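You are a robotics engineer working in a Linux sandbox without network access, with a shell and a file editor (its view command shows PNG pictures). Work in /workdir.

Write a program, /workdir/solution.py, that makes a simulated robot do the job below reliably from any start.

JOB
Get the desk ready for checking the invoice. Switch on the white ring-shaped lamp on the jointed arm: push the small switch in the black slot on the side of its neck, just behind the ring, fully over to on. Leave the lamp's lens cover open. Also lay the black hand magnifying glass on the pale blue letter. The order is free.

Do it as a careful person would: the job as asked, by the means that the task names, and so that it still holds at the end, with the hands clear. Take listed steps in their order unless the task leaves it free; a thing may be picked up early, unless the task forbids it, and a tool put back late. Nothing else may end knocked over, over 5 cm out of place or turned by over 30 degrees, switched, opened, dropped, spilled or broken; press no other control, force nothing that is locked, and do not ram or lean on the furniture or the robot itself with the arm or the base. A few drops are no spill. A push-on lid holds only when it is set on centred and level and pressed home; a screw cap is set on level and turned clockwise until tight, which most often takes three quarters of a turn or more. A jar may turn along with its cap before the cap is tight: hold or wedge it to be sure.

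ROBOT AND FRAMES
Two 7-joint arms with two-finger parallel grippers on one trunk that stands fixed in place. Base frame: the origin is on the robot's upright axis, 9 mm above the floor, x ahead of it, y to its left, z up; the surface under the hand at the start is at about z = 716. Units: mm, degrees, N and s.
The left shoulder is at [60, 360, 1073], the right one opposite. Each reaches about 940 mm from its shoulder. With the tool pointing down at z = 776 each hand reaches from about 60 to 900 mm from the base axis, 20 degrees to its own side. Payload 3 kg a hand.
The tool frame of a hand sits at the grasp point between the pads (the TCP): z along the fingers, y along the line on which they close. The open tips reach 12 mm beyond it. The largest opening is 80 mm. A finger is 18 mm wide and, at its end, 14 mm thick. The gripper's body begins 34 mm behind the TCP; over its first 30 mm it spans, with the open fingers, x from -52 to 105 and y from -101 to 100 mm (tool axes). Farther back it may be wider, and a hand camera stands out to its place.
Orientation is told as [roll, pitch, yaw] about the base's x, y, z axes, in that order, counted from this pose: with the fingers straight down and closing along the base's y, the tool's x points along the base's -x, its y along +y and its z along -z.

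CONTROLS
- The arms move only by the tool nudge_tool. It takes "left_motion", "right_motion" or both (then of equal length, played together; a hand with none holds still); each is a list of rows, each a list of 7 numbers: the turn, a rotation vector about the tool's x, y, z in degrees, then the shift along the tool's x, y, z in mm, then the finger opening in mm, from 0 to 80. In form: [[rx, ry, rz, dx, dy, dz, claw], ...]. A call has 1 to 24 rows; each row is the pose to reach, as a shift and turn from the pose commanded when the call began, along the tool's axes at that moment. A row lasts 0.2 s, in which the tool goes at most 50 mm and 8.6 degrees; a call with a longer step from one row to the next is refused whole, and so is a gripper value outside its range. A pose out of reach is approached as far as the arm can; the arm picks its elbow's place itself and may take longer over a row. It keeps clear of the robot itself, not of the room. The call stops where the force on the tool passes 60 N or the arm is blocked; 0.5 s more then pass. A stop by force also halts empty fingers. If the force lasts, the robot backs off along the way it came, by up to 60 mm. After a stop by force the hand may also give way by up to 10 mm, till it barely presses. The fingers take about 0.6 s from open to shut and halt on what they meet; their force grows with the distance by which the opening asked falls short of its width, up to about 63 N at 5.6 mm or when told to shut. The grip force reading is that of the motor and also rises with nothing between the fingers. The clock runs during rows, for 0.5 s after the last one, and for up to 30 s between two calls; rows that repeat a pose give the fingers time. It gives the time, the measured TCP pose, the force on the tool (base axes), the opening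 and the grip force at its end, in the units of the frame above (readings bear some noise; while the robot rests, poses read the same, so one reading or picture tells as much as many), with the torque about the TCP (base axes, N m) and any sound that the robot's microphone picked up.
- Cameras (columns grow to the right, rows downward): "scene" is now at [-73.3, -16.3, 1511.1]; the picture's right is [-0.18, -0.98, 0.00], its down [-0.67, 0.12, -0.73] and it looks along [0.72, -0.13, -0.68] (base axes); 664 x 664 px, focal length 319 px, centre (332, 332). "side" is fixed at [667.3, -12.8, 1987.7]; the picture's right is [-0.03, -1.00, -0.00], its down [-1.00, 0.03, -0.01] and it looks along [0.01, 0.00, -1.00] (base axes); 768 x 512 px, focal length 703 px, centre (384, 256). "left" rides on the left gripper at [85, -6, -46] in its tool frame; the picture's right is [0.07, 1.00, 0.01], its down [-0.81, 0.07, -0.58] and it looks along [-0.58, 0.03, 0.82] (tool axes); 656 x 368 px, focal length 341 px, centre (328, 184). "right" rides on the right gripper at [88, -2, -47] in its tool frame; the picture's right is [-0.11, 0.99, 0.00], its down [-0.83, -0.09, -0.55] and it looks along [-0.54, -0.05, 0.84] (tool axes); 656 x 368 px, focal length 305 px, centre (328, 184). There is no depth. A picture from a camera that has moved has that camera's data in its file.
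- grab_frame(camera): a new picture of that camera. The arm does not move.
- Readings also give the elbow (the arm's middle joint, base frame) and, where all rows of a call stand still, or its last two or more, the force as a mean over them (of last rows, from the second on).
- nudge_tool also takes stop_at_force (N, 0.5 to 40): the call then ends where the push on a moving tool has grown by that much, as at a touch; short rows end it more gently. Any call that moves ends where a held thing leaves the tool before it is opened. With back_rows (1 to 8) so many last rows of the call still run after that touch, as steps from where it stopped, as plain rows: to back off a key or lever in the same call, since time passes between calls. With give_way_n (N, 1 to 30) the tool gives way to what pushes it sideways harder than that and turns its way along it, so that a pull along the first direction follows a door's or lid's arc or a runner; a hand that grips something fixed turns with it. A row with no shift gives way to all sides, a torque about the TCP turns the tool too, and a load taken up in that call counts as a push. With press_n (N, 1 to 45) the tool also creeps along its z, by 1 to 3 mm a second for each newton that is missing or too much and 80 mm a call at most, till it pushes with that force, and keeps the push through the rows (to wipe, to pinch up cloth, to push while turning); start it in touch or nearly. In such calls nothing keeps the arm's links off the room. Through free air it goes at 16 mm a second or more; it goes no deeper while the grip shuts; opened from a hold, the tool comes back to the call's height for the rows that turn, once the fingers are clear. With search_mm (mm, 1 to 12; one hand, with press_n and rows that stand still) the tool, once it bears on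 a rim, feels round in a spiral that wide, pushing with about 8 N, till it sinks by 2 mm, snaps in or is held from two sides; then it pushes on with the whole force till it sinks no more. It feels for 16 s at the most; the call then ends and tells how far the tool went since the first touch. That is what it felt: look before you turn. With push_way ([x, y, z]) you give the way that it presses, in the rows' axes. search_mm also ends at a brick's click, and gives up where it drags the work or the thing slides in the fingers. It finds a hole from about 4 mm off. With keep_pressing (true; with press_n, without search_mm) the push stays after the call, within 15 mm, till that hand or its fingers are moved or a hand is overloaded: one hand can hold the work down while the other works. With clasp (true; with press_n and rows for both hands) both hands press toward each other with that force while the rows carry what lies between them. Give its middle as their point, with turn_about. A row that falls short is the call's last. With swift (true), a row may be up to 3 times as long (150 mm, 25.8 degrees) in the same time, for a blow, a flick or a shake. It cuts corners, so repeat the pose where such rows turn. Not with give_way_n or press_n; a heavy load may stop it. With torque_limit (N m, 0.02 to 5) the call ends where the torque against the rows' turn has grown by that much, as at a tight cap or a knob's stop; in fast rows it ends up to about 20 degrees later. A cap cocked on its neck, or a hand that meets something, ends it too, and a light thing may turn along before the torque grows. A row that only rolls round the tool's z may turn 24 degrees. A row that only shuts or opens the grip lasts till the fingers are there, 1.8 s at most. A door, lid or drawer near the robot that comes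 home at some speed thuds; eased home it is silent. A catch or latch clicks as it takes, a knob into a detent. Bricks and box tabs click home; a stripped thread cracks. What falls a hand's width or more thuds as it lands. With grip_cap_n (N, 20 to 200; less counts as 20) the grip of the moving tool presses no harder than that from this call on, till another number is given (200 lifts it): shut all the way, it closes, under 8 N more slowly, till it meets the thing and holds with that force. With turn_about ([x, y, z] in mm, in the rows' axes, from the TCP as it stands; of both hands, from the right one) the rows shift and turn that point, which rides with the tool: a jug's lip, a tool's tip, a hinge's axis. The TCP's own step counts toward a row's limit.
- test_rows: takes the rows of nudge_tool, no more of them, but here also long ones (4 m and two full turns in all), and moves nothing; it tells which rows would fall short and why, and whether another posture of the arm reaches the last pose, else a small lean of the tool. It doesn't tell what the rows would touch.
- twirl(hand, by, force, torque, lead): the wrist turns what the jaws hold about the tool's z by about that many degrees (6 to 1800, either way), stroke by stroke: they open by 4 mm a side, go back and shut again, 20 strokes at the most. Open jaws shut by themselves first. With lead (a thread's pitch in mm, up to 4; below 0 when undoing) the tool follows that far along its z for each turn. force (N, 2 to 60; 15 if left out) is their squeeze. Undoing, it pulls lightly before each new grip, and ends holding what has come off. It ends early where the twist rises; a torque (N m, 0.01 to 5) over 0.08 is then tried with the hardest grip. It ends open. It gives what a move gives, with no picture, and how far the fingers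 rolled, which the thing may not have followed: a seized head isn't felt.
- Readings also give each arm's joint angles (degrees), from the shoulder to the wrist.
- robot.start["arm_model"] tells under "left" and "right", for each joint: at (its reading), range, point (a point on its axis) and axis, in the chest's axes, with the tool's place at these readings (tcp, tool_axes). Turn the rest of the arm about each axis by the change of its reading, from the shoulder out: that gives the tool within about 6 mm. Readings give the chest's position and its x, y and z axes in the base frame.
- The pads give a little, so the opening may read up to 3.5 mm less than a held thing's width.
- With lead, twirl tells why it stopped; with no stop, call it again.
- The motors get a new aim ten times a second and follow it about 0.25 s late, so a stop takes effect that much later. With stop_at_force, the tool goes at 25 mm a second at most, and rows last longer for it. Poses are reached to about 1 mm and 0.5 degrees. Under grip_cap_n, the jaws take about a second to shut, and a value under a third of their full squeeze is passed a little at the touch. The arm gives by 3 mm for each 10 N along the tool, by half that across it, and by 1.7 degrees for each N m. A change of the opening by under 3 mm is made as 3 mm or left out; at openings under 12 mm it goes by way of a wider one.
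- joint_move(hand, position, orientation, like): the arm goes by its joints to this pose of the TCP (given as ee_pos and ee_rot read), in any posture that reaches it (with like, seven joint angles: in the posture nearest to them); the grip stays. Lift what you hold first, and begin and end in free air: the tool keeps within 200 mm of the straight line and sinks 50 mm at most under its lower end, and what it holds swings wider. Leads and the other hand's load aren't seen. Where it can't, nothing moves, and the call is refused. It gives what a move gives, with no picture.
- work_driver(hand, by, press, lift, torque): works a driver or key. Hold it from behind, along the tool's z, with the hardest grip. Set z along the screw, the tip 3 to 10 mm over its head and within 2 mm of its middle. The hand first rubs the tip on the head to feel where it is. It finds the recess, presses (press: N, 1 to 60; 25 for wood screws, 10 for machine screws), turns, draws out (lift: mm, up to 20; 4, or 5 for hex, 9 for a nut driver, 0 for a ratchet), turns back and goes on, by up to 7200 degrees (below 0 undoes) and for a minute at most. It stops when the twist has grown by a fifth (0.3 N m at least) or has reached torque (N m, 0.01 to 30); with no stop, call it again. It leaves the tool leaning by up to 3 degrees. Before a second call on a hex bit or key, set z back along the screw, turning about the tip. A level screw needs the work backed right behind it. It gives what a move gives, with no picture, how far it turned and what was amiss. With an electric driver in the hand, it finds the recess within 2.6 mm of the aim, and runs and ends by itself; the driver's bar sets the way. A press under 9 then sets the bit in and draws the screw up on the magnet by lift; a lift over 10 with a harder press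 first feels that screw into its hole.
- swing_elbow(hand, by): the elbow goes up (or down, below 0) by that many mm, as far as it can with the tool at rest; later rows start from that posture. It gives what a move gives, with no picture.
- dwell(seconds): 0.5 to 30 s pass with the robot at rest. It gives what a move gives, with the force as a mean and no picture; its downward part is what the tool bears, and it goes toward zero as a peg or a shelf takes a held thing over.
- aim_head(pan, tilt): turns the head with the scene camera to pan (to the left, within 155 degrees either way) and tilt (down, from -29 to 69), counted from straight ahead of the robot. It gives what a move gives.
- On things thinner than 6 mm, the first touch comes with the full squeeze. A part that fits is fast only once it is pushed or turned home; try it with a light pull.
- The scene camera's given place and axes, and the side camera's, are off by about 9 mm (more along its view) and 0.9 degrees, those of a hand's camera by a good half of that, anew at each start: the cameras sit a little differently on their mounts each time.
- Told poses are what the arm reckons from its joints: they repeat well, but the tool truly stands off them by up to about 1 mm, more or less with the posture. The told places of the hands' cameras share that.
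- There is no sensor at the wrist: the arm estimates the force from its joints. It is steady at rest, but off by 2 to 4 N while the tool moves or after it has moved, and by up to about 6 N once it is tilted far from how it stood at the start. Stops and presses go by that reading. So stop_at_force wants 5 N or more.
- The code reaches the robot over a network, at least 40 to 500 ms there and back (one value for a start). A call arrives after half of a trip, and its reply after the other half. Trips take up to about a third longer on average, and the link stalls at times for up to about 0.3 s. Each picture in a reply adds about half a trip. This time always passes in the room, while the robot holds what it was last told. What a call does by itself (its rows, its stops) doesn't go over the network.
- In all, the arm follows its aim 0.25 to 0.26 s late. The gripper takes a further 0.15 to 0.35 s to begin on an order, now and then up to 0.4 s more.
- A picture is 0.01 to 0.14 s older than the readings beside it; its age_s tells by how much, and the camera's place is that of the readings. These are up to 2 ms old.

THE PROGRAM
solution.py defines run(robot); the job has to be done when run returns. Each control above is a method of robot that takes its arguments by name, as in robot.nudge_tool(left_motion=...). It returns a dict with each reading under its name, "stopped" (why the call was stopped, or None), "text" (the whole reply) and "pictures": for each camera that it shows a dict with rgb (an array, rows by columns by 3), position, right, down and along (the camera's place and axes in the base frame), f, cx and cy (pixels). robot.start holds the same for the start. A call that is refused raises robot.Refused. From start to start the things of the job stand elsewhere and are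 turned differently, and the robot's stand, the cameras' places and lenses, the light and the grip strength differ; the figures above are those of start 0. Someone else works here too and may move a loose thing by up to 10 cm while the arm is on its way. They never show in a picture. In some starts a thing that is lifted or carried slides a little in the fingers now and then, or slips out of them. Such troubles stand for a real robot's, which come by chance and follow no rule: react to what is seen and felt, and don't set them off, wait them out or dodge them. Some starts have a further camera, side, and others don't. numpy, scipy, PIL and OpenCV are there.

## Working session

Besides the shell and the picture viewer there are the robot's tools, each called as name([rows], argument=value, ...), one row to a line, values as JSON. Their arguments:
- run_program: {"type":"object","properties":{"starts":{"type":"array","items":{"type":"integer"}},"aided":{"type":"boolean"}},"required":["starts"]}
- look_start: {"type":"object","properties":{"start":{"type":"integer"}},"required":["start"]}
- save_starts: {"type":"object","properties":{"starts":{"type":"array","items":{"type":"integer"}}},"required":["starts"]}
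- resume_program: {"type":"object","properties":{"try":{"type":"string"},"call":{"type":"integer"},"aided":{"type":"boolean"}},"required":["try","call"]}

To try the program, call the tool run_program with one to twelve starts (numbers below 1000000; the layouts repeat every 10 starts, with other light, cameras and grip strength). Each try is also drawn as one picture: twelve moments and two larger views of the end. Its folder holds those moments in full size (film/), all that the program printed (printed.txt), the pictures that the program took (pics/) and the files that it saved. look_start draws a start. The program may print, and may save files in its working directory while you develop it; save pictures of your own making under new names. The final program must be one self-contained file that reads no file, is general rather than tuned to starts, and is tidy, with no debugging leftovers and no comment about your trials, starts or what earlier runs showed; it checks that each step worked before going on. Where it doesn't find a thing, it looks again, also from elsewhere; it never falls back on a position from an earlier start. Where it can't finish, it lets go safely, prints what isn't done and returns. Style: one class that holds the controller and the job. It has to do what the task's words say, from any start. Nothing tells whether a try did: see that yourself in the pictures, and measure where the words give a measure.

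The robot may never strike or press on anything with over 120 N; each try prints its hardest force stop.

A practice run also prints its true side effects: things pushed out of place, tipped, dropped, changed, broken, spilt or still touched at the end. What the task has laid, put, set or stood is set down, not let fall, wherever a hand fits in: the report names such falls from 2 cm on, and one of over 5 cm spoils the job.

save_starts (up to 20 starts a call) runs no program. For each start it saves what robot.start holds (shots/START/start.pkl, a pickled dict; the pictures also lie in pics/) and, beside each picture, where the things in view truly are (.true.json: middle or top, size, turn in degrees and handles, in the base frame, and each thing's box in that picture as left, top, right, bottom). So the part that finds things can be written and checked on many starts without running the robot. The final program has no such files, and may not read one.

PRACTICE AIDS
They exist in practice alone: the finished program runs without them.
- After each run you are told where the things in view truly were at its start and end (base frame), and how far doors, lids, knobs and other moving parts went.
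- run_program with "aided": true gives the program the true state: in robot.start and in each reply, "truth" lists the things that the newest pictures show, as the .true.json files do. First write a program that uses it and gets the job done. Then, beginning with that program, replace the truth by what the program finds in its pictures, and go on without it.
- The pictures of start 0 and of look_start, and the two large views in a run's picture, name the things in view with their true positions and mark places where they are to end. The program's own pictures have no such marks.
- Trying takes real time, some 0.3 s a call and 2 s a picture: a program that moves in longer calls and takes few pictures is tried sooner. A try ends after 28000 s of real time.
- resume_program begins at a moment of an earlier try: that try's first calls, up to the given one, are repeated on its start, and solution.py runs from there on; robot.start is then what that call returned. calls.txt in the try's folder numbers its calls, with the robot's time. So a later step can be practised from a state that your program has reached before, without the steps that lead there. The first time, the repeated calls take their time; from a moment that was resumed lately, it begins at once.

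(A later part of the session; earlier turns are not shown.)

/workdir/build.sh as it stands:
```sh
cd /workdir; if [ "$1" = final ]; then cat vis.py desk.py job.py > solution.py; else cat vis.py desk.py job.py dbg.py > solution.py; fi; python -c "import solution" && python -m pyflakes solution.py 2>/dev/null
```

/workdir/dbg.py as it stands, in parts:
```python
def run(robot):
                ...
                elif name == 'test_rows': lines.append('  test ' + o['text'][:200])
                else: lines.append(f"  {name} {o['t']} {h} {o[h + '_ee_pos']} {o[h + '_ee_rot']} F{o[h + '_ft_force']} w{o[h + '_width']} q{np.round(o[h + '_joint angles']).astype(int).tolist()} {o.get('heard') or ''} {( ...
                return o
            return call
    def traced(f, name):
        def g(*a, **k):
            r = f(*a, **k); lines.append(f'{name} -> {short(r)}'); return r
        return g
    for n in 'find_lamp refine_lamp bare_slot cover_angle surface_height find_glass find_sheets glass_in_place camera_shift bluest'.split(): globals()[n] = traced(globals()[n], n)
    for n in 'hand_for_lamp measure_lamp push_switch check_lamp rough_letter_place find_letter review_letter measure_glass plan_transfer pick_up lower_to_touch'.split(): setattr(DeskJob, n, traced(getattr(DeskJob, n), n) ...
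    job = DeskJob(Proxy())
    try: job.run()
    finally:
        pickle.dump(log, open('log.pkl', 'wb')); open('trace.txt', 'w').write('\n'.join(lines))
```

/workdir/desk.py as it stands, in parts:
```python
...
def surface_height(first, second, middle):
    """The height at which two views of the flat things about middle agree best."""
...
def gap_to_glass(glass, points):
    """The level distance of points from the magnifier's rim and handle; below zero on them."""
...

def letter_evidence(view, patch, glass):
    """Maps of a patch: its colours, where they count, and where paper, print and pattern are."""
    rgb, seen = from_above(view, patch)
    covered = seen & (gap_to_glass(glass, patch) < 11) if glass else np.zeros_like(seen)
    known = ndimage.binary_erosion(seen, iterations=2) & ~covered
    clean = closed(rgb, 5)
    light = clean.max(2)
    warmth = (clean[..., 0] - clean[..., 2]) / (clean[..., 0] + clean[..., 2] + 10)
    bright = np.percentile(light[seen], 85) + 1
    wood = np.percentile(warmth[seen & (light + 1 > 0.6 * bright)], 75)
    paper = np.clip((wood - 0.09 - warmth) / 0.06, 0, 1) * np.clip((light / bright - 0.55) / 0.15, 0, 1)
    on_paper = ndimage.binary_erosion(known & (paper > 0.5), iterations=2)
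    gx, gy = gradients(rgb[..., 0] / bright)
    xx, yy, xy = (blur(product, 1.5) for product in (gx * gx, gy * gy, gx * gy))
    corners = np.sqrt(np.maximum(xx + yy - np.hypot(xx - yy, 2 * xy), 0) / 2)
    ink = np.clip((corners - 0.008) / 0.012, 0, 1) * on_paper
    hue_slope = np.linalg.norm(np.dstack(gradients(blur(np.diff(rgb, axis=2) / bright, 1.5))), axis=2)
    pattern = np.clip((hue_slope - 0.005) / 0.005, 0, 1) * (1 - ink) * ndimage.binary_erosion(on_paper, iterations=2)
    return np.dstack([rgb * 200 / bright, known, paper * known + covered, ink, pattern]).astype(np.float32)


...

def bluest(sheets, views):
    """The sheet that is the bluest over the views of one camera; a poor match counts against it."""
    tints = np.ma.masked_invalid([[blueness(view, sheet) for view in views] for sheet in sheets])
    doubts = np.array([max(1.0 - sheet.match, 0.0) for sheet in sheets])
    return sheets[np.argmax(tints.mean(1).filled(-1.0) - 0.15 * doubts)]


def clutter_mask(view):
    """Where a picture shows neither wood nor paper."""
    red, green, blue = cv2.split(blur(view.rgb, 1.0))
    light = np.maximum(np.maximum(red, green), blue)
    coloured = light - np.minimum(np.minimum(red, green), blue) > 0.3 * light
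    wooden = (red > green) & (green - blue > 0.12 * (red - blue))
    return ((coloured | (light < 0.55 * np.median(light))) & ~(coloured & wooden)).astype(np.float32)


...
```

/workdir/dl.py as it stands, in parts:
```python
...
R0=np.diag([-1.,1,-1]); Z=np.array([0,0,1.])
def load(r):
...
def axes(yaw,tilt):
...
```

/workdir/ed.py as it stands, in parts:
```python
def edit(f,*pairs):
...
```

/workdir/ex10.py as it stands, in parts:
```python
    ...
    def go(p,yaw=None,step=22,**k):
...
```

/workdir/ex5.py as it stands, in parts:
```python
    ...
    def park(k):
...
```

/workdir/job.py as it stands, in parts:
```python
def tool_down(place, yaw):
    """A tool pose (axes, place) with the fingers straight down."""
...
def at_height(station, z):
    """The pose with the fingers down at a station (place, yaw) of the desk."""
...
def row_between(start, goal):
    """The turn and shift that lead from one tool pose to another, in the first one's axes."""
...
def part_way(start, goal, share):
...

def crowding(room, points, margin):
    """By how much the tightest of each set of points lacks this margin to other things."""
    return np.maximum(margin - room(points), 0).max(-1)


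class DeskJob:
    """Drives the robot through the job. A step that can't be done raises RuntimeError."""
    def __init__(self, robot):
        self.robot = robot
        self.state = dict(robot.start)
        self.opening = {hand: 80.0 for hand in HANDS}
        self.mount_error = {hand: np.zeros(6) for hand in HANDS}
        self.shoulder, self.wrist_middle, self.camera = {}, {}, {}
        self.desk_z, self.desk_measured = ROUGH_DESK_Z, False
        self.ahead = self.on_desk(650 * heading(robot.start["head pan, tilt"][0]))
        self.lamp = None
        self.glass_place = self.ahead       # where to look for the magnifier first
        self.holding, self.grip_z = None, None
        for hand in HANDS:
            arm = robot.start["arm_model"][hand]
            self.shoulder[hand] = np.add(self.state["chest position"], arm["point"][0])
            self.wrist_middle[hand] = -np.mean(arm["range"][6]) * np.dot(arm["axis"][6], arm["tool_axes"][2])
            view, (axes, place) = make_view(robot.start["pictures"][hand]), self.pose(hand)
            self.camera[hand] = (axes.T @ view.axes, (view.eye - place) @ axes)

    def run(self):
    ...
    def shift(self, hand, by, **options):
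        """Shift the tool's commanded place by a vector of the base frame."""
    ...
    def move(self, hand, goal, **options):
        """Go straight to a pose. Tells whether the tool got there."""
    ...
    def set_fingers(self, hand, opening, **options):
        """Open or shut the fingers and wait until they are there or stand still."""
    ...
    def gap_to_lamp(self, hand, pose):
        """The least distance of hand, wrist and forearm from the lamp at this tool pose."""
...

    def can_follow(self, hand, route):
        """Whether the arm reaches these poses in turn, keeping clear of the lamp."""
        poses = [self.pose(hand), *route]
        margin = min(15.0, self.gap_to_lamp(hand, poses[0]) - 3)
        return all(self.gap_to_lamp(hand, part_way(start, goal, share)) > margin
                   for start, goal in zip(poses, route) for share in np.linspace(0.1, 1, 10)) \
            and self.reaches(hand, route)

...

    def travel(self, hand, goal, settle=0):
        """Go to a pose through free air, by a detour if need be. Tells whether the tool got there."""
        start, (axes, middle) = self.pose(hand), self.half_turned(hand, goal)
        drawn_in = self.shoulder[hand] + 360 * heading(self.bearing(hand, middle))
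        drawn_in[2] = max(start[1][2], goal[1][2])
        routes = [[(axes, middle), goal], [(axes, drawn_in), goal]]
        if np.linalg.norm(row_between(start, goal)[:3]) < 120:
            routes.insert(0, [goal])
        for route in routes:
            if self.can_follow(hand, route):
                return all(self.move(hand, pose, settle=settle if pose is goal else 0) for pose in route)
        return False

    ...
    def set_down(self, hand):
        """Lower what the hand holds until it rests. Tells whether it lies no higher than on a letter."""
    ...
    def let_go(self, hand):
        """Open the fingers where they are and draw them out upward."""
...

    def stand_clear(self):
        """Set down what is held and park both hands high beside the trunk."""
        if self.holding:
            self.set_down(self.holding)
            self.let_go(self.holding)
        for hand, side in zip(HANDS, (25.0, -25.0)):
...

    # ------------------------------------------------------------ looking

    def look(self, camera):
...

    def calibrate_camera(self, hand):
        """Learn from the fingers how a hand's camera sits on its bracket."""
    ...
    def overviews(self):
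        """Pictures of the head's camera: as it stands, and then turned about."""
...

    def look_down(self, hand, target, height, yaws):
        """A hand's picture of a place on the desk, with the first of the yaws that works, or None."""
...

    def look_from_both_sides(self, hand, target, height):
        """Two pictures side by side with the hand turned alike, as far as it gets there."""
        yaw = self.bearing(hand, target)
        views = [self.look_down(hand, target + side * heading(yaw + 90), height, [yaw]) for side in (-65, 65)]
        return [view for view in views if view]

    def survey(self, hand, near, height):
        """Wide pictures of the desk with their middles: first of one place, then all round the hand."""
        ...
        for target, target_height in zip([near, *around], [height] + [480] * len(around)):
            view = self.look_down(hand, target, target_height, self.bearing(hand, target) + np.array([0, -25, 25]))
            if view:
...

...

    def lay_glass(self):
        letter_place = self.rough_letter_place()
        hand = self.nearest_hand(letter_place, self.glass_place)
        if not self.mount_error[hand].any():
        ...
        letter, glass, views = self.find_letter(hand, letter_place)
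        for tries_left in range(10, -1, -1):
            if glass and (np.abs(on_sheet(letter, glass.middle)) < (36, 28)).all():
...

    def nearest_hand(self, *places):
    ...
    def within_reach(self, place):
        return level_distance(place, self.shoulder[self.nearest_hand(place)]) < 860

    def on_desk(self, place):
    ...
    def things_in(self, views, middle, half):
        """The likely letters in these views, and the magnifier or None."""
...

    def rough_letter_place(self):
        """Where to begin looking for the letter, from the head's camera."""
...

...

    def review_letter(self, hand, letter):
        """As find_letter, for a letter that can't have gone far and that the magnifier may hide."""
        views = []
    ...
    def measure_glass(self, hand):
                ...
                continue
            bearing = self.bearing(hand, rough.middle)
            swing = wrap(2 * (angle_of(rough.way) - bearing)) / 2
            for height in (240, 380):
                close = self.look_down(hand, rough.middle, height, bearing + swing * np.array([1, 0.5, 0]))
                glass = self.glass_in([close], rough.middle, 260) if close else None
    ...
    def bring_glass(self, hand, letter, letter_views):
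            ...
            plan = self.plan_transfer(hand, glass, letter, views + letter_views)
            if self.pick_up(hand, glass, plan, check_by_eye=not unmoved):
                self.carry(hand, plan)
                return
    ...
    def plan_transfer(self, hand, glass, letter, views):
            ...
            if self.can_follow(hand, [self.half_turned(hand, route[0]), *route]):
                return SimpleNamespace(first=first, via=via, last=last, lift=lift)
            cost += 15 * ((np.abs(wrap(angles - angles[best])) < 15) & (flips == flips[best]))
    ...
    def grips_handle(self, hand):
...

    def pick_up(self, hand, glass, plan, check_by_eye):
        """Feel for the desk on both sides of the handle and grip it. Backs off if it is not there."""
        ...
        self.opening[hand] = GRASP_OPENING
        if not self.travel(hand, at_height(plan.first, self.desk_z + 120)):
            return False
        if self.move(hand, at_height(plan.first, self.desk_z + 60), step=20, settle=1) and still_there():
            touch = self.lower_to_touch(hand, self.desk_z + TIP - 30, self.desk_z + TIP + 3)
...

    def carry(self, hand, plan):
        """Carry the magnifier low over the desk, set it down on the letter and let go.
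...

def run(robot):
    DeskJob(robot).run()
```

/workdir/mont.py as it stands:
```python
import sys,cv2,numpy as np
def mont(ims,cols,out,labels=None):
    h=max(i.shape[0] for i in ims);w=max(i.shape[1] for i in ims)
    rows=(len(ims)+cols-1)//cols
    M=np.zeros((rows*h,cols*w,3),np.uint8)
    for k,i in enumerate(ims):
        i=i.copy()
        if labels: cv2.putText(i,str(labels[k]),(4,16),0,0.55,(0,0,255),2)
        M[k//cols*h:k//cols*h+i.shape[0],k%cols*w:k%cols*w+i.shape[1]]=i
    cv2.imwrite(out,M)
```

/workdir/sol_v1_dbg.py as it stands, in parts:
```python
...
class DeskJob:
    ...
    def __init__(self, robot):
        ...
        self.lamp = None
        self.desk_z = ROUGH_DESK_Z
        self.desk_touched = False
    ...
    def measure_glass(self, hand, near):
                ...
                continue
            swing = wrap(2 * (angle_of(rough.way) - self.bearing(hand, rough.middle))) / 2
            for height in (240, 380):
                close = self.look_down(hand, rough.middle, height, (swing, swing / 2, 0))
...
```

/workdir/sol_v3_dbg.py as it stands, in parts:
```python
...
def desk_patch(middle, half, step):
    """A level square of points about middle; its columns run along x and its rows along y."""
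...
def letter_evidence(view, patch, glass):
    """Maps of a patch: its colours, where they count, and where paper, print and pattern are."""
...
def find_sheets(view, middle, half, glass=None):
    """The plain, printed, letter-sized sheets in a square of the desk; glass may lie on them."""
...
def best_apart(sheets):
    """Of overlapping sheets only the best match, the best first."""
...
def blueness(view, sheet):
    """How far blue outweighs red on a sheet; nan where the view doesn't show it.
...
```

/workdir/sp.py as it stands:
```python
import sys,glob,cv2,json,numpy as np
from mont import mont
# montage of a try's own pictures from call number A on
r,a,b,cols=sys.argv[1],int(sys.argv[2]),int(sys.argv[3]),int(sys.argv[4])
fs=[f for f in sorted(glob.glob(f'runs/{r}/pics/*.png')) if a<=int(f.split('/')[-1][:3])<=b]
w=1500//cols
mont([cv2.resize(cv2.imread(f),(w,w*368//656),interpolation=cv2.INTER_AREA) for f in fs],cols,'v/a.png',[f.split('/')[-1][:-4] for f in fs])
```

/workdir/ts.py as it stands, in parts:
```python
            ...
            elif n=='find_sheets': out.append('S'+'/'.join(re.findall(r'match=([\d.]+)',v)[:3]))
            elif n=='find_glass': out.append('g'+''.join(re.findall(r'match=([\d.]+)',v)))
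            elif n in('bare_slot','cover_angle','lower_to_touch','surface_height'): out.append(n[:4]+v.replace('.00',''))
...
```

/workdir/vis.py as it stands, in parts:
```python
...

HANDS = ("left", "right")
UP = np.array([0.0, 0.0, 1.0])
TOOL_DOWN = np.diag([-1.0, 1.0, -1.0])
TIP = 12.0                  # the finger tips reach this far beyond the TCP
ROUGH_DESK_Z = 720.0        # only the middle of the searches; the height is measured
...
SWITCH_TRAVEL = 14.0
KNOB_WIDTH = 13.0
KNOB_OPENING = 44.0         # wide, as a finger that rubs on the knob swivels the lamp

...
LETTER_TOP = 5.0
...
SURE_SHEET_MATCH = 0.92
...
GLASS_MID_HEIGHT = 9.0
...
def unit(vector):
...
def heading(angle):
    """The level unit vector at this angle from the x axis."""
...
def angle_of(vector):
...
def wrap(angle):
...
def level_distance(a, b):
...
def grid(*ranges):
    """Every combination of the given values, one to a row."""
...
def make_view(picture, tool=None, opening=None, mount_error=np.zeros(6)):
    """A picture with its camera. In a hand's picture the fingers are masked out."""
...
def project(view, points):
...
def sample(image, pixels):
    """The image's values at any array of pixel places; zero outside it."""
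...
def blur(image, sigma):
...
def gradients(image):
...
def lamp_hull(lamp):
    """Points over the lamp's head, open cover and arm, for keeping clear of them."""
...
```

```bash
cd /workdir; sh build.sh final; cat > lp.py <<'EOF'
import json,glob,cv2,numpy as np
import solution as S
def pic(f):
    j=json.load(open(f[:-4]+'.json')); j['rgb']=cv2.imread(f)[...,::-1]; return j
def view(r,name,opening=80,first=None):
    p=pic(f'runs/{r}/pics/{name}.png'); h=name[4:]
    if h=='scene': return S.make_view(p)
    v0=S.make_view(pic(f'runs/{first or r}/pics/000_{h}.png')); v=S.make_view(p)
    R=v.axes@(S.TOOL_DOWN.T@v0.axes).T; 
    return S.make_view(p,(R,v.eye-R@np.array([87,-3,-47.])),opening)
EOF
python - <<'EOF'
from lp import *
from types import SimpleNamespace as N
print(json.load(open('runs/017_start33/pics/057_left.json')).keys())
J=N(lamp=np.array([815,272,1085,-138.3,27]),shoulder={'left':np.array([60,360,1073.])})
for n in '057 060 064 068 071 077 082 098 102'.split():
    v=view('017_start33',n+'_left'); mid=v.eye+v.axes[:,2]*(735-v.eye[2])/v.axes[2,2]
    print(n,v.tool[1].round(),round(S.DeskJob.gap_to_lamp(J,'left',v.tool)),[(s.middle[:2].round().tolist(),round(float(s.match),2)) for s in S.find_sheets(v,mid,340)[:3]])
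for n in ('051','053'):
    v=view('017_start33',n+'_scene'); print(n,[(s.middle[:2].round().tolist(),round(float(s.match),2)) for s in S.find_sheets(v,np.array([650,0,725.]),480)[:4]])
EOF
```

```text
dict_keys(['position', 'right', 'down', 'along', 'f', 'cx', 'cy', 'age_s'])
057 [ 751.  375. 1062.] 56 [([1160.0, 123.0], 0.91), ([950.0, 248.0], 0.89), ([827.0, 240.0], 0.46)]
060 [ 405.  333. 1153.] 291 [([763.0, 75.0], 0.65), ([630.0, 37.0], 0.57), ([868.0, 263.0], 0.44)]
064 [ 326.  138. 1154.] 313 [([755.0, 76.0], 0.82), ([782.0, -108.0], 0.75), ([626.0, -35.0], 0.6)]
068 [ 690. -129.  920.] 154 [([781.0, -109.0], 1.24), ([796.0, 48.0], 0.7), ([930.0, 6.0], 0.39)]
071 [761. -21. 923.] 55 [([781.0, -108.0], 1.29), ([936.0, 168.0], 0.94), ([780.0, 68.0], 0.89)]
077 [ 424.  470. 1158.] 306 [([672.0, 430.0], 0.44), ([812.0, 444.0], 0.21)]
082 [ 151.   26. 1159.] 468 [([-20.0, -357.0], 1.01), ([497.0, -92.0], 0.43), ([485.0, 63.0], 0.26)]
098 [461.  87. 998.] 167 [([777.0, -108.0], 0.91), ([755.0, 74.0], 0.79), ([634.0, -20.0], 0.67)]
102 [549.  86. 917.] 92 [([758.0, 77.0], 1.21)]
051 [([620.0, -47.0], 0.63), ([884.0, 299.0], 0.59), ([1056.0, -116.0], 0.52), ([884.0, -95.0], 0.43)]
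053 [([893.0, 304.0], 0.69), ([876.0, -119.0], 0.68), ([1060.0, -108.0], 0.66), ([632.0, -23.0], 0.64)]
```

```bash
cd /workdir; python - <<'EOF'
from lp import *
from mont import mont
ims=[];lab=[]
for n in '060 064 071 098'.split():
    v=view('017_start33',n+'_left'); P=S.desk_patch(np.array([780,0,735.]),300,2.0)
    E=S.letter_evidence(v,P,None)
    ims+= [np.clip(E[...,2::-1],0,255).astype(np.uint8),(np.dstack([E[...,6],E[...,4]*.6,E[...,5]])*255).clip(0,255).astype(np.uint8)]; lab+=[n,'G paper R ink B pattern']
mont(ims,4,'v/a.png',lab)
EOF
```

```text
(no output)
```

View /workdir/v/a.png

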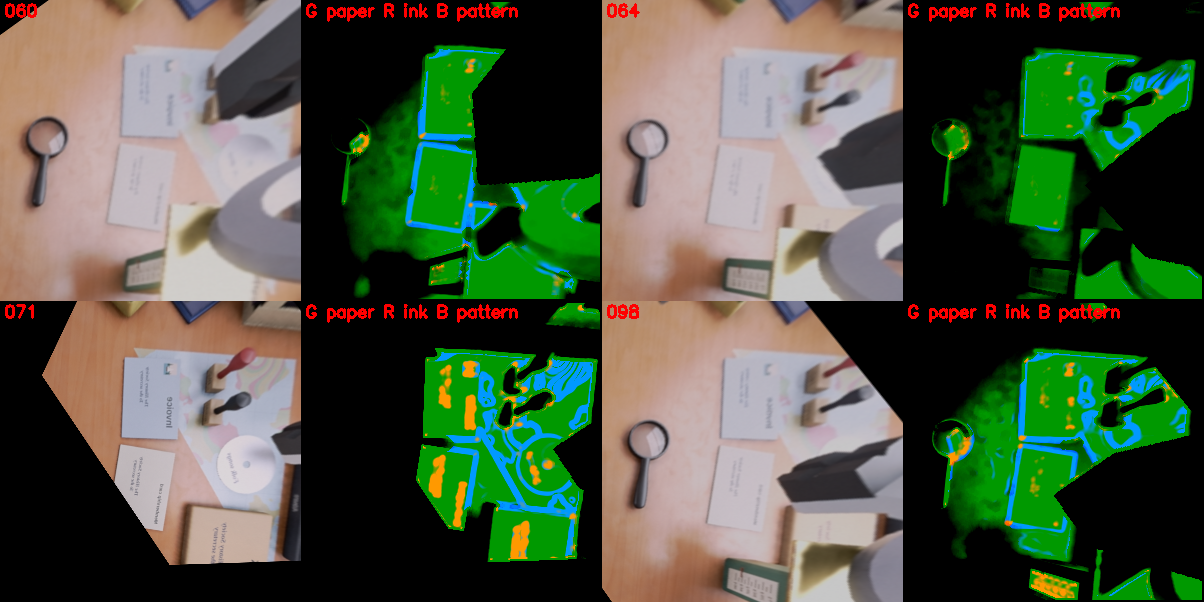

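```bash
cd /workdir && cat > tb2.py <<'EOF'
import sys,re,glob
from dl import *
import solution as S
from types import SimpleNamespace as N
def view(e):
    h=e['cam']
    return S.make_view(e['pic']) if h=='scene' else S.make_view(e['pic'],(e['R'],e['p']),e['state'][h+'_width'],e['err'])
for r in sys.argv[1:]:
    L=load(r); TT=open(f'runs/{r}/trace.txt').read(); T=TT.split('find_letter ->')[0]
    ks=[int(k) for k in re.findall(r'grab \w+ #(\d+)',T)][-3:]
    lines=[l for l in T.split('\n') if l.startswith('find_sheets')][-3:]
    sh=S.best_apart([N(middle=np.array(eval(a)),way=S.unit(eval(b)),match=float(m)) for l in lines for a,b,m in re.findall(r'middle=(\[.*?\]) way=(\[.*?\]) match=([\d.]+)',l) if float(m)>0.6])
    lamp=np.array(eval(re.search(r'refine_lamp -> \{lamp=(\[.*?\])',TT)[1])); J=N(lamp=lamp,shoulder={'right':np.array([60,-360,1073.])})
    P=[(Rot.from_euler('xyz',eval(b),degrees=True).as_matrix()@R0,np.array(eval(a))) for a,b in re.findall(r'nudge_tool \S+ right (\[.*?\]) (\[.*?\])',TT.split('rough_letter_place')[1])]
    gap=min(S.DeskJob.gap_to_lamp(J,'right',S.part_way(a,b,t)) for a,b in zip(P,P[1:]) for t in (.25,.5,.75,1))
    print(r[9:],'gap',round(gap),' '.join(f"m{s.match:.2f}b{np.nanmean([S.blueness(view(L[k]),s) for k in ks]):.3f}d{S.level_distance(S.lamp_hull(lamp),s.middle).min():.0f}" for s in sh))
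EOF
python tb2.py 014_start2{0,1,2,3,4,5,6,7,8,9} 009_start{3,17,16} 012_start{5,10,8} 2>&1 | grep -v Warn
```

```text
20 gap 98 m1.47b0.047d45 m1.34b0.108d197
21 gap 129 m1.47b-0.021d41 m1.31b0.037d272 m0.71b0.010d140
22 gap 135 m1.45b-0.001d44 m1.43b0.061d242 m0.82b0.009d169
23 gap 96 m1.35b0.016d48 m1.29b0.072d228 m0.61b-0.054d69
24 gap 102 m1.46b0.004d47 m1.28b0.070d284
25 gap 127 m1.48b-0.021d48 m1.39b0.047d228
26 gap 124 m1.40b0.007d47 m1.37b0.072d218 m1.01b-0.079d68 m0.81b0.048d161
27 gap 150 m1.32b0.014d38 m1.21b0.074d206 m0.87b-0.098d79 m0.67b0.016d183
28 gap 119 m1.48b0.033d43 m1.39b0.113d229 m0.82b0.073d163
29 gap 178 m1.43b-0.015d55 m1.34b0.034d291 m0.72b0.032d142
3 gap 91 m1.46b0.027d58 m1.41b0.093d244
17 gap 125 m1.20b-0.009d45 m1.07b0.051d209 m0.76b0.010d136
16 gap 148 m1.43b-0.022d46 m1.25b0.028d219 m0.74b-0.009d176 m0.71b-0.100d76
5 gap 103 m1.49b-0.001d52 m1.41b0.056d226 m0.87b0.038d164
10 gap 86 m1.46b0.003d47 m1.33b0.070d201 m0.83b-0.071d69
8 gap 129 m1.47b-0.019d48 m1.34b0.026d231 m0.77b-0.003d158
```

```bash
cd /workdir && cp job.py job_v3.py && cp desk.py desk_v3.py && python - <<'EOF'
from ed import edit
def swap(f,start,end,new):
    s=open(f).read(); a=s.index(start); b=s.index(end,a); open(f,'w').write(s[:a]+new+s[b:])

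swap('job.py','    def stand_clear(self):','    # ------------------------------------------------------------ looking','''    def park(self, hand):
        """Take an empty hand high up beside the trunk."""
        axes, place = self.pose(hand)
        if place[2] < self.desk_z + 110 or self.gap_to_lamp(hand, (axes, place)) < 5:
            self.set_fingers(hand, max(self.opening[hand], KNOB_OPENING))
            self.move(hand, (axes, place - 100 * axes[:, 2]), step=25)
        side = 25.0 if hand == "left" else -25.0
        parked = tool_down(self.shoulder[hand] + 380 * heading(side) + 220 * UP, side)
        if np.linalg.norm(place - parked[1]) > 15 and not self.travel(hand, parked):
            print(f"The {hand} hand did not get to its parking place.")

    def stand_clear(self):
        """Set down what is held and park both hands."""
        if self.holding:
            self.set_down(self.holding)
            self.let_go(self.holding)
        for hand in HANDS:
            self.park(hand)

''')
swap('job.py','    def look_down(self','    def look_from_both_sides','''    def look_down(self, hand, target, height, turns=(0, -25, 25)):
        """A hand's picture of a place on the desk, with the first turn of the wrist that works, or None."""
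        self.park(OTHER_HAND[hand])
        camera_axes, camera_place = self.camera[hand]
        bearing = self.bearing(hand, target)
        self.opening[hand] = 80.0
        for margin, drawn_back, turn in grid([60, 25], [0, 70], turns):
            axes, _ = tool_down(target, bearing + turn)
            sight = axes @ camera_axes[:, 2]
            eye = self.on_desk(target) + sight * height / sight[2]
            place = eye - axes @ camera_place - drawn_back * heading(bearing)
            if self.travel(hand, (axes, place), settle=1, margin=margin):
                return self.look(hand)
        return None

''')
swap('job.py','    def lay_glass(self):','        for tries_left','''    def lay_glass(self):
        hand, letter, glass, views = self.find_letter()
''')
swap('job.py','    def rough_letter_place(self):','    def review_letter(','''    def letter_in(self, view, middle, half):
        """The place of the bluest likely letter in a view, of those well clear of the lamp, or None."""
        sheets = [sheet for sheet in self.things_in([view], middle, half)[0]
                  if self.lamp is None or level_distance(lamp_hull(self.lamp), sheet.middle).min() > 130]
        return bluest(sheets, [view]).middle if sheets else None

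    def letter_hints(self):
        """Where a letter seems to lie, view by view: first for the head's camera, then for the hands'."""
        for view in self.overviews():
            yield self.letter_in(view, self.ahead, 480)
        first = self.nearest_hand(self.ahead, self.glass_place)
        for hand in (first, OTHER_HAND[first]):
            for view, middle in self.survey(hand, self.ahead, 390):
                yield self.letter_in(view, middle, 340)

    def close_in(self, place):
        """Follow a hint until the nearest hand has a letter in the middle of a wide picture.

        Gives that hand, the letter's place and the picture, or None.
        """
        for _ in range(3):
            if place is None:
                break
            hand, aim = self.nearest_hand(place, self.glass_place), place
            if not self.mount_error[hand].any():
                self.calibrate_camera(hand)
            wide = self.look_down(hand, aim, 390)
            place = self.letter_in(wide, aim, 340) if wide else None
            if place is not None and level_distance(place, aim) < 100 \\
                    and hand == self.nearest_hand(place, self.glass_place):
                return hand, place, wide
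        return None

    def find_letter(self):
        """The hand to work with, the blue letter, the magnifier if seen with it, and the views of them.

        The blue is pale, so the search goes on until there is a second letter to compare it with.
        """
        lone = []
        for hand, place, wide in filter(None, map(self.close_in, self.letter_hints())):
            pair = self.look_from_both_sides(hand, place, 250)
            height = surface_height(*pair, place) if len(pair) == 2 else None
            if height is not None and abs(height - LETTER_TOP - ROUGH_DESK_Z) < 30:
                self.desk_z = height - LETTER_TOP
            views = [wide, *pair]
            sheets, glass = self.things_in(views, place, 340)
            letters = [sheet for sheet in sheets if sheet.match > SURE_SHEET_MATCH]
            if len(letters) > 1:
                return hand, bluest(letters, views), glass, views
            lone += [(hand, letter, glass, views) for letter in letters]
        if not lone:
            raise RuntimeError("the blue letter was not found")
        return max(lone, key=lambda found: blue_score(found[1], found[3]))

''')
swap('job.py','    def carry(self','def run(robot)','''    def carry(self, hand, glass, plan):
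        """Carry the magnifier low over the desk in short stages, set it down on the letter and let go.

        If it slides in the fingers or slips out, the way ends there, before it can drag anything along.
        If it comes to rest on something higher than a letter, it is taken back a stage.
        """
        first, via, last = (at_height(station, self.grip_z + plan.lift) for station in plan.stations)
        gripped, passed = self.look(hand), []
        for pose in [first, *stages(first, via), *stages(via, last)]:
            if not self.move(hand, pose, step=22) or has_slid(glass, gripped, self.look(hand)):
                self.set_fingers(hand, 0.0)
                break
            passed.append(pose)
        while self.grips_handle(hand) and not self.set_down(hand) and passed:
            self.shift(hand, (first[1][2] - self.pose(hand)[1][2]) * UP, step=22)
            self.move(hand, passed.pop(), step=22)
        self.glass_place = self.pose(hand)[1]
        self.let_go(hand)


''')
edit('job.py',
 ('def crowding(room','''def stages(start, goal):
    """Poses along the way to goal, so close together that a held thing goes some 35 mm between them."""
    row = row_between(start, goal)
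    count = int(np.hypot(np.linalg.norm(row[3:]), 2 * np.linalg.norm(row[:3])) / 35) + 1
    return [part_way(start, goal, share) for share in np.arange(1, count + 1) / count]


def crowding(room'''),
 ('self.desk_z, self.desk_measured = ROUGH_DESK_Z, False','self.desk_z = ROUGH_DESK_Z'),
 ('''    def can_follow(self, hand, route):
        """Whether the arm reaches these poses in turn, keeping clear of the lamp."""''',
  '''    def can_follow(self, hand, route, margin=LAMP_MARGIN):
        """Whether the arm reaches these poses in turn, keeping this far from the lamp."""'''),
 ('margin = min(15.0, ','margin = min(margin, '),
 ('def travel(self, hand, goal, settle=0):','def travel(self, hand, goal, settle=0, margin=LAMP_MARGIN):'),
 ('            if self.can_follow(hand, route):','            if self.can_follow(hand, route, margin):'),
 ('''        yaw = self.bearing(hand, target)
        views = [self.look_down(hand, target + side * heading(yaw + 90), height, [yaw]) for side in (-65, 65)]
''','''        yaw = self.bearing(hand, target)
        aims = [target + side * heading(yaw + 90) for side in (-65, 65)]
        views = [self.look_down(hand, aim, height, [yaw - self.bearing(hand, aim)]) for aim in aims]
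'''),
 ('target_height, self.bearing(hand, target) + np.array([0, -25, 25]))','target_height)'),
 ('''            bearing = self.bearing(hand, rough.middle)
            swing = wrap(2 * (angle_of(rough.way) - bearing)) / 2
''','''            swing = wrap(2 * (angle_of(rough.way) - self.bearing(hand, rough.middle))) / 2
'''),
 ('height, bearing + swing * np.array([1, 0.5, 0]))','height, [swing, swing / 2, 0])'),
 ('return level_distance(place, self.shoulder[self.nearest_hand(place)]) < 860','return 200 < level_distance(place, self.shoulder[self.nearest_hand(place)]) < 860'),
 ('"""As find_letter, for a letter that can\'t have gone far and that the magnifier may hide."""',
  '"""The letter seen anew, unless the magnifier hides it; the magnifier if it is near; and the views."""'),
 ('self.carry(hand, plan)','self.carry(hand, glass, plan)'),
 ('SimpleNamespace(first=first, via=via, last=last, lift=lift)','SimpleNamespace(stations=(first, via, last), lift=lift)'),
 ('self.pick_up(hand, glass, plan, check','self.pick_up(hand, glass, plan.stations[0], check'),
 ('def pick_up(self, hand, glass, plan, check_by_eye)','def pick_up(self, hand, glass, station, check_by_eye)'),
 ('at_height(plan.first, self.desk_z + 120)','at_height(station, self.desk_z + 120)'),
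 ('at_height(plan.first, self.desk_z + 60)','at_height(station, self.desk_z + 60)'),
 ('range(10, -1, -1)','range(14, -1, -1)'))
edit('vis.py',('HANDS = ("left", "right")\n','HANDS = ("left", "right")\nOTHER_HAND = {"left": "right", "right": "left"}\n'),
 ('KNOB_WIDTH = 13.0\n','LAMP_MARGIN = 15.0\nKNOB_WIDTH = 13.0\n'))
swap('desk.py','def bluest(','def clutter_mask','''def blue_score(sheet, views):
    """A sheet's blueness over the views of one camera; a poor match counts against it."""
    tints = [tint for tint in (blueness(view, sheet) for view in views) if not np.isnan(tint)]
    return (np.mean(tints) if tints else -1.0) - 0.15 * max(1.2 - sheet.match, 0.0)


def bluest(sheets, views):
    return max(sheets, key=lambda sheet: blue_score(sheet, views))


''')
edit('desk.py',('def letter_evidence(','''def outline_kept(glass, gripped, view):
    """The share of the magnifier's outline that a hand's picture still shows where it was when gripped."""
    before, now = (np.dstack(gradients(np.log(blur(v.rgb.max(2), 2.0) + 40))) for v in (gripped, view))
    patch = desk_patch(glass.middle + GLASS_MID_HEIGHT * UP, 110, 0.5)
    pixels = project(gripped, patch[np.abs(gap_to_glass(glass, patch) - 2) < 7])
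    pixels = pixels[sample(gripped.valid, pixels) > 0.99]
    pixels = pixels[np.argsort(-np.linalg.norm(sample(before, pixels), axis=1))[:len(pixels) // 25 + 1]]
    slopes = sample(before, pixels)[:, None]
    cuts = pixels[:, None] + np.arange(-10, 11)[:, None] * unit(slopes)
    return np.mean(((sample(now, cuts) - 0.4 * slopes) * slopes).sum(2).max(1) > 0)


def letter_evidence('''))
edit('job.py',('has_slid(glass, gripped, self.look(hand))','outline_kept(glass, gripped, self.look(hand)) < 0.6'))
edit('dbg.py',('camera_shift bluest','camera_shift bluest outline_kept'),('rough_letter_place','close_in'))
edit('ts.py',("            elif n=='find_glass'","            elif n=='outline_kept': out.append('k'+v.lstrip('0').replace('1.00','1'))\n            elif n=='close_in': out.append('|ci'+v[1]+'|')\n            elif n=='find_glass'"))
EOF
sh build.sh
python - <<'EOF'
from lp import *
from types import SimpleNamespace as N
u=S.heading(58.0); g=N(middle=np.array([167,-776,729.]),way=u,length=197.); g.ring=g.middle-55*u
fs=sorted(f.split('/')[-1][:-4] for f in glob.glob('runs/020_start44/pics/*_right.png')); print(len(fs),fs[:8])
fs=[f for f in fs if int(f[:3])>0][-54:]
ref=view('020_start44',fs[1],22.5,'017_start44'); print(ref.tool[1].round())
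print([round(float(S.outline_kept(g,ref,view('020_start44',f,22.5,'017_start44'))),2) for f in fs[:35]])
for r in ('018_start44','019_start44'):
    f=sorted(glob.glob(f'runs/{r}/pics/*_right.png'))[-1].split('/')[-1][:-4]
    print(r,f,S.outline_kept(g,ref,view(r,f,22.5,'017_start44')))
EOF
```

```text
55 ['171_right', '172_right', '178_right', '180_right', '182_right', '184_right', '189_right', '194_right']
[ 181. -752.  740.]
[0.99, 1.0, 0.98, 0.98, 0.98, 0.45, 0.97, 0.96, 0.98, 0.96, 0.4, 0.49, 0.29, 0.42, 1.0, 0.98, 0.98, 0.98, 0.4, 0.86, 0.32, 0.16, 0.47, 0.42, 0.42, 0.43, 0.3, 0.98, 0.98, 0.98, 0.96, 0.45, 0.86, 0.86, 0.81]
018_start44 177_right 0.4533333333333333
019_start44 175_right 0.56
```

```bash
cd /workdir && wc -l vis.py desk.py job.py && cat build.sh
```

```text
  365 vis.py
  244 desk.py
  631 job.py
 1240 total
cd /workdir; if [ "$1" = final ]; then cat vis.py desk.py job.py > solution.py; else cat vis.py desk.py job.py dbg.py > solution.py; fi; python -c "import solution" && python -m pyflakes solution.py 2>/dev/null
```

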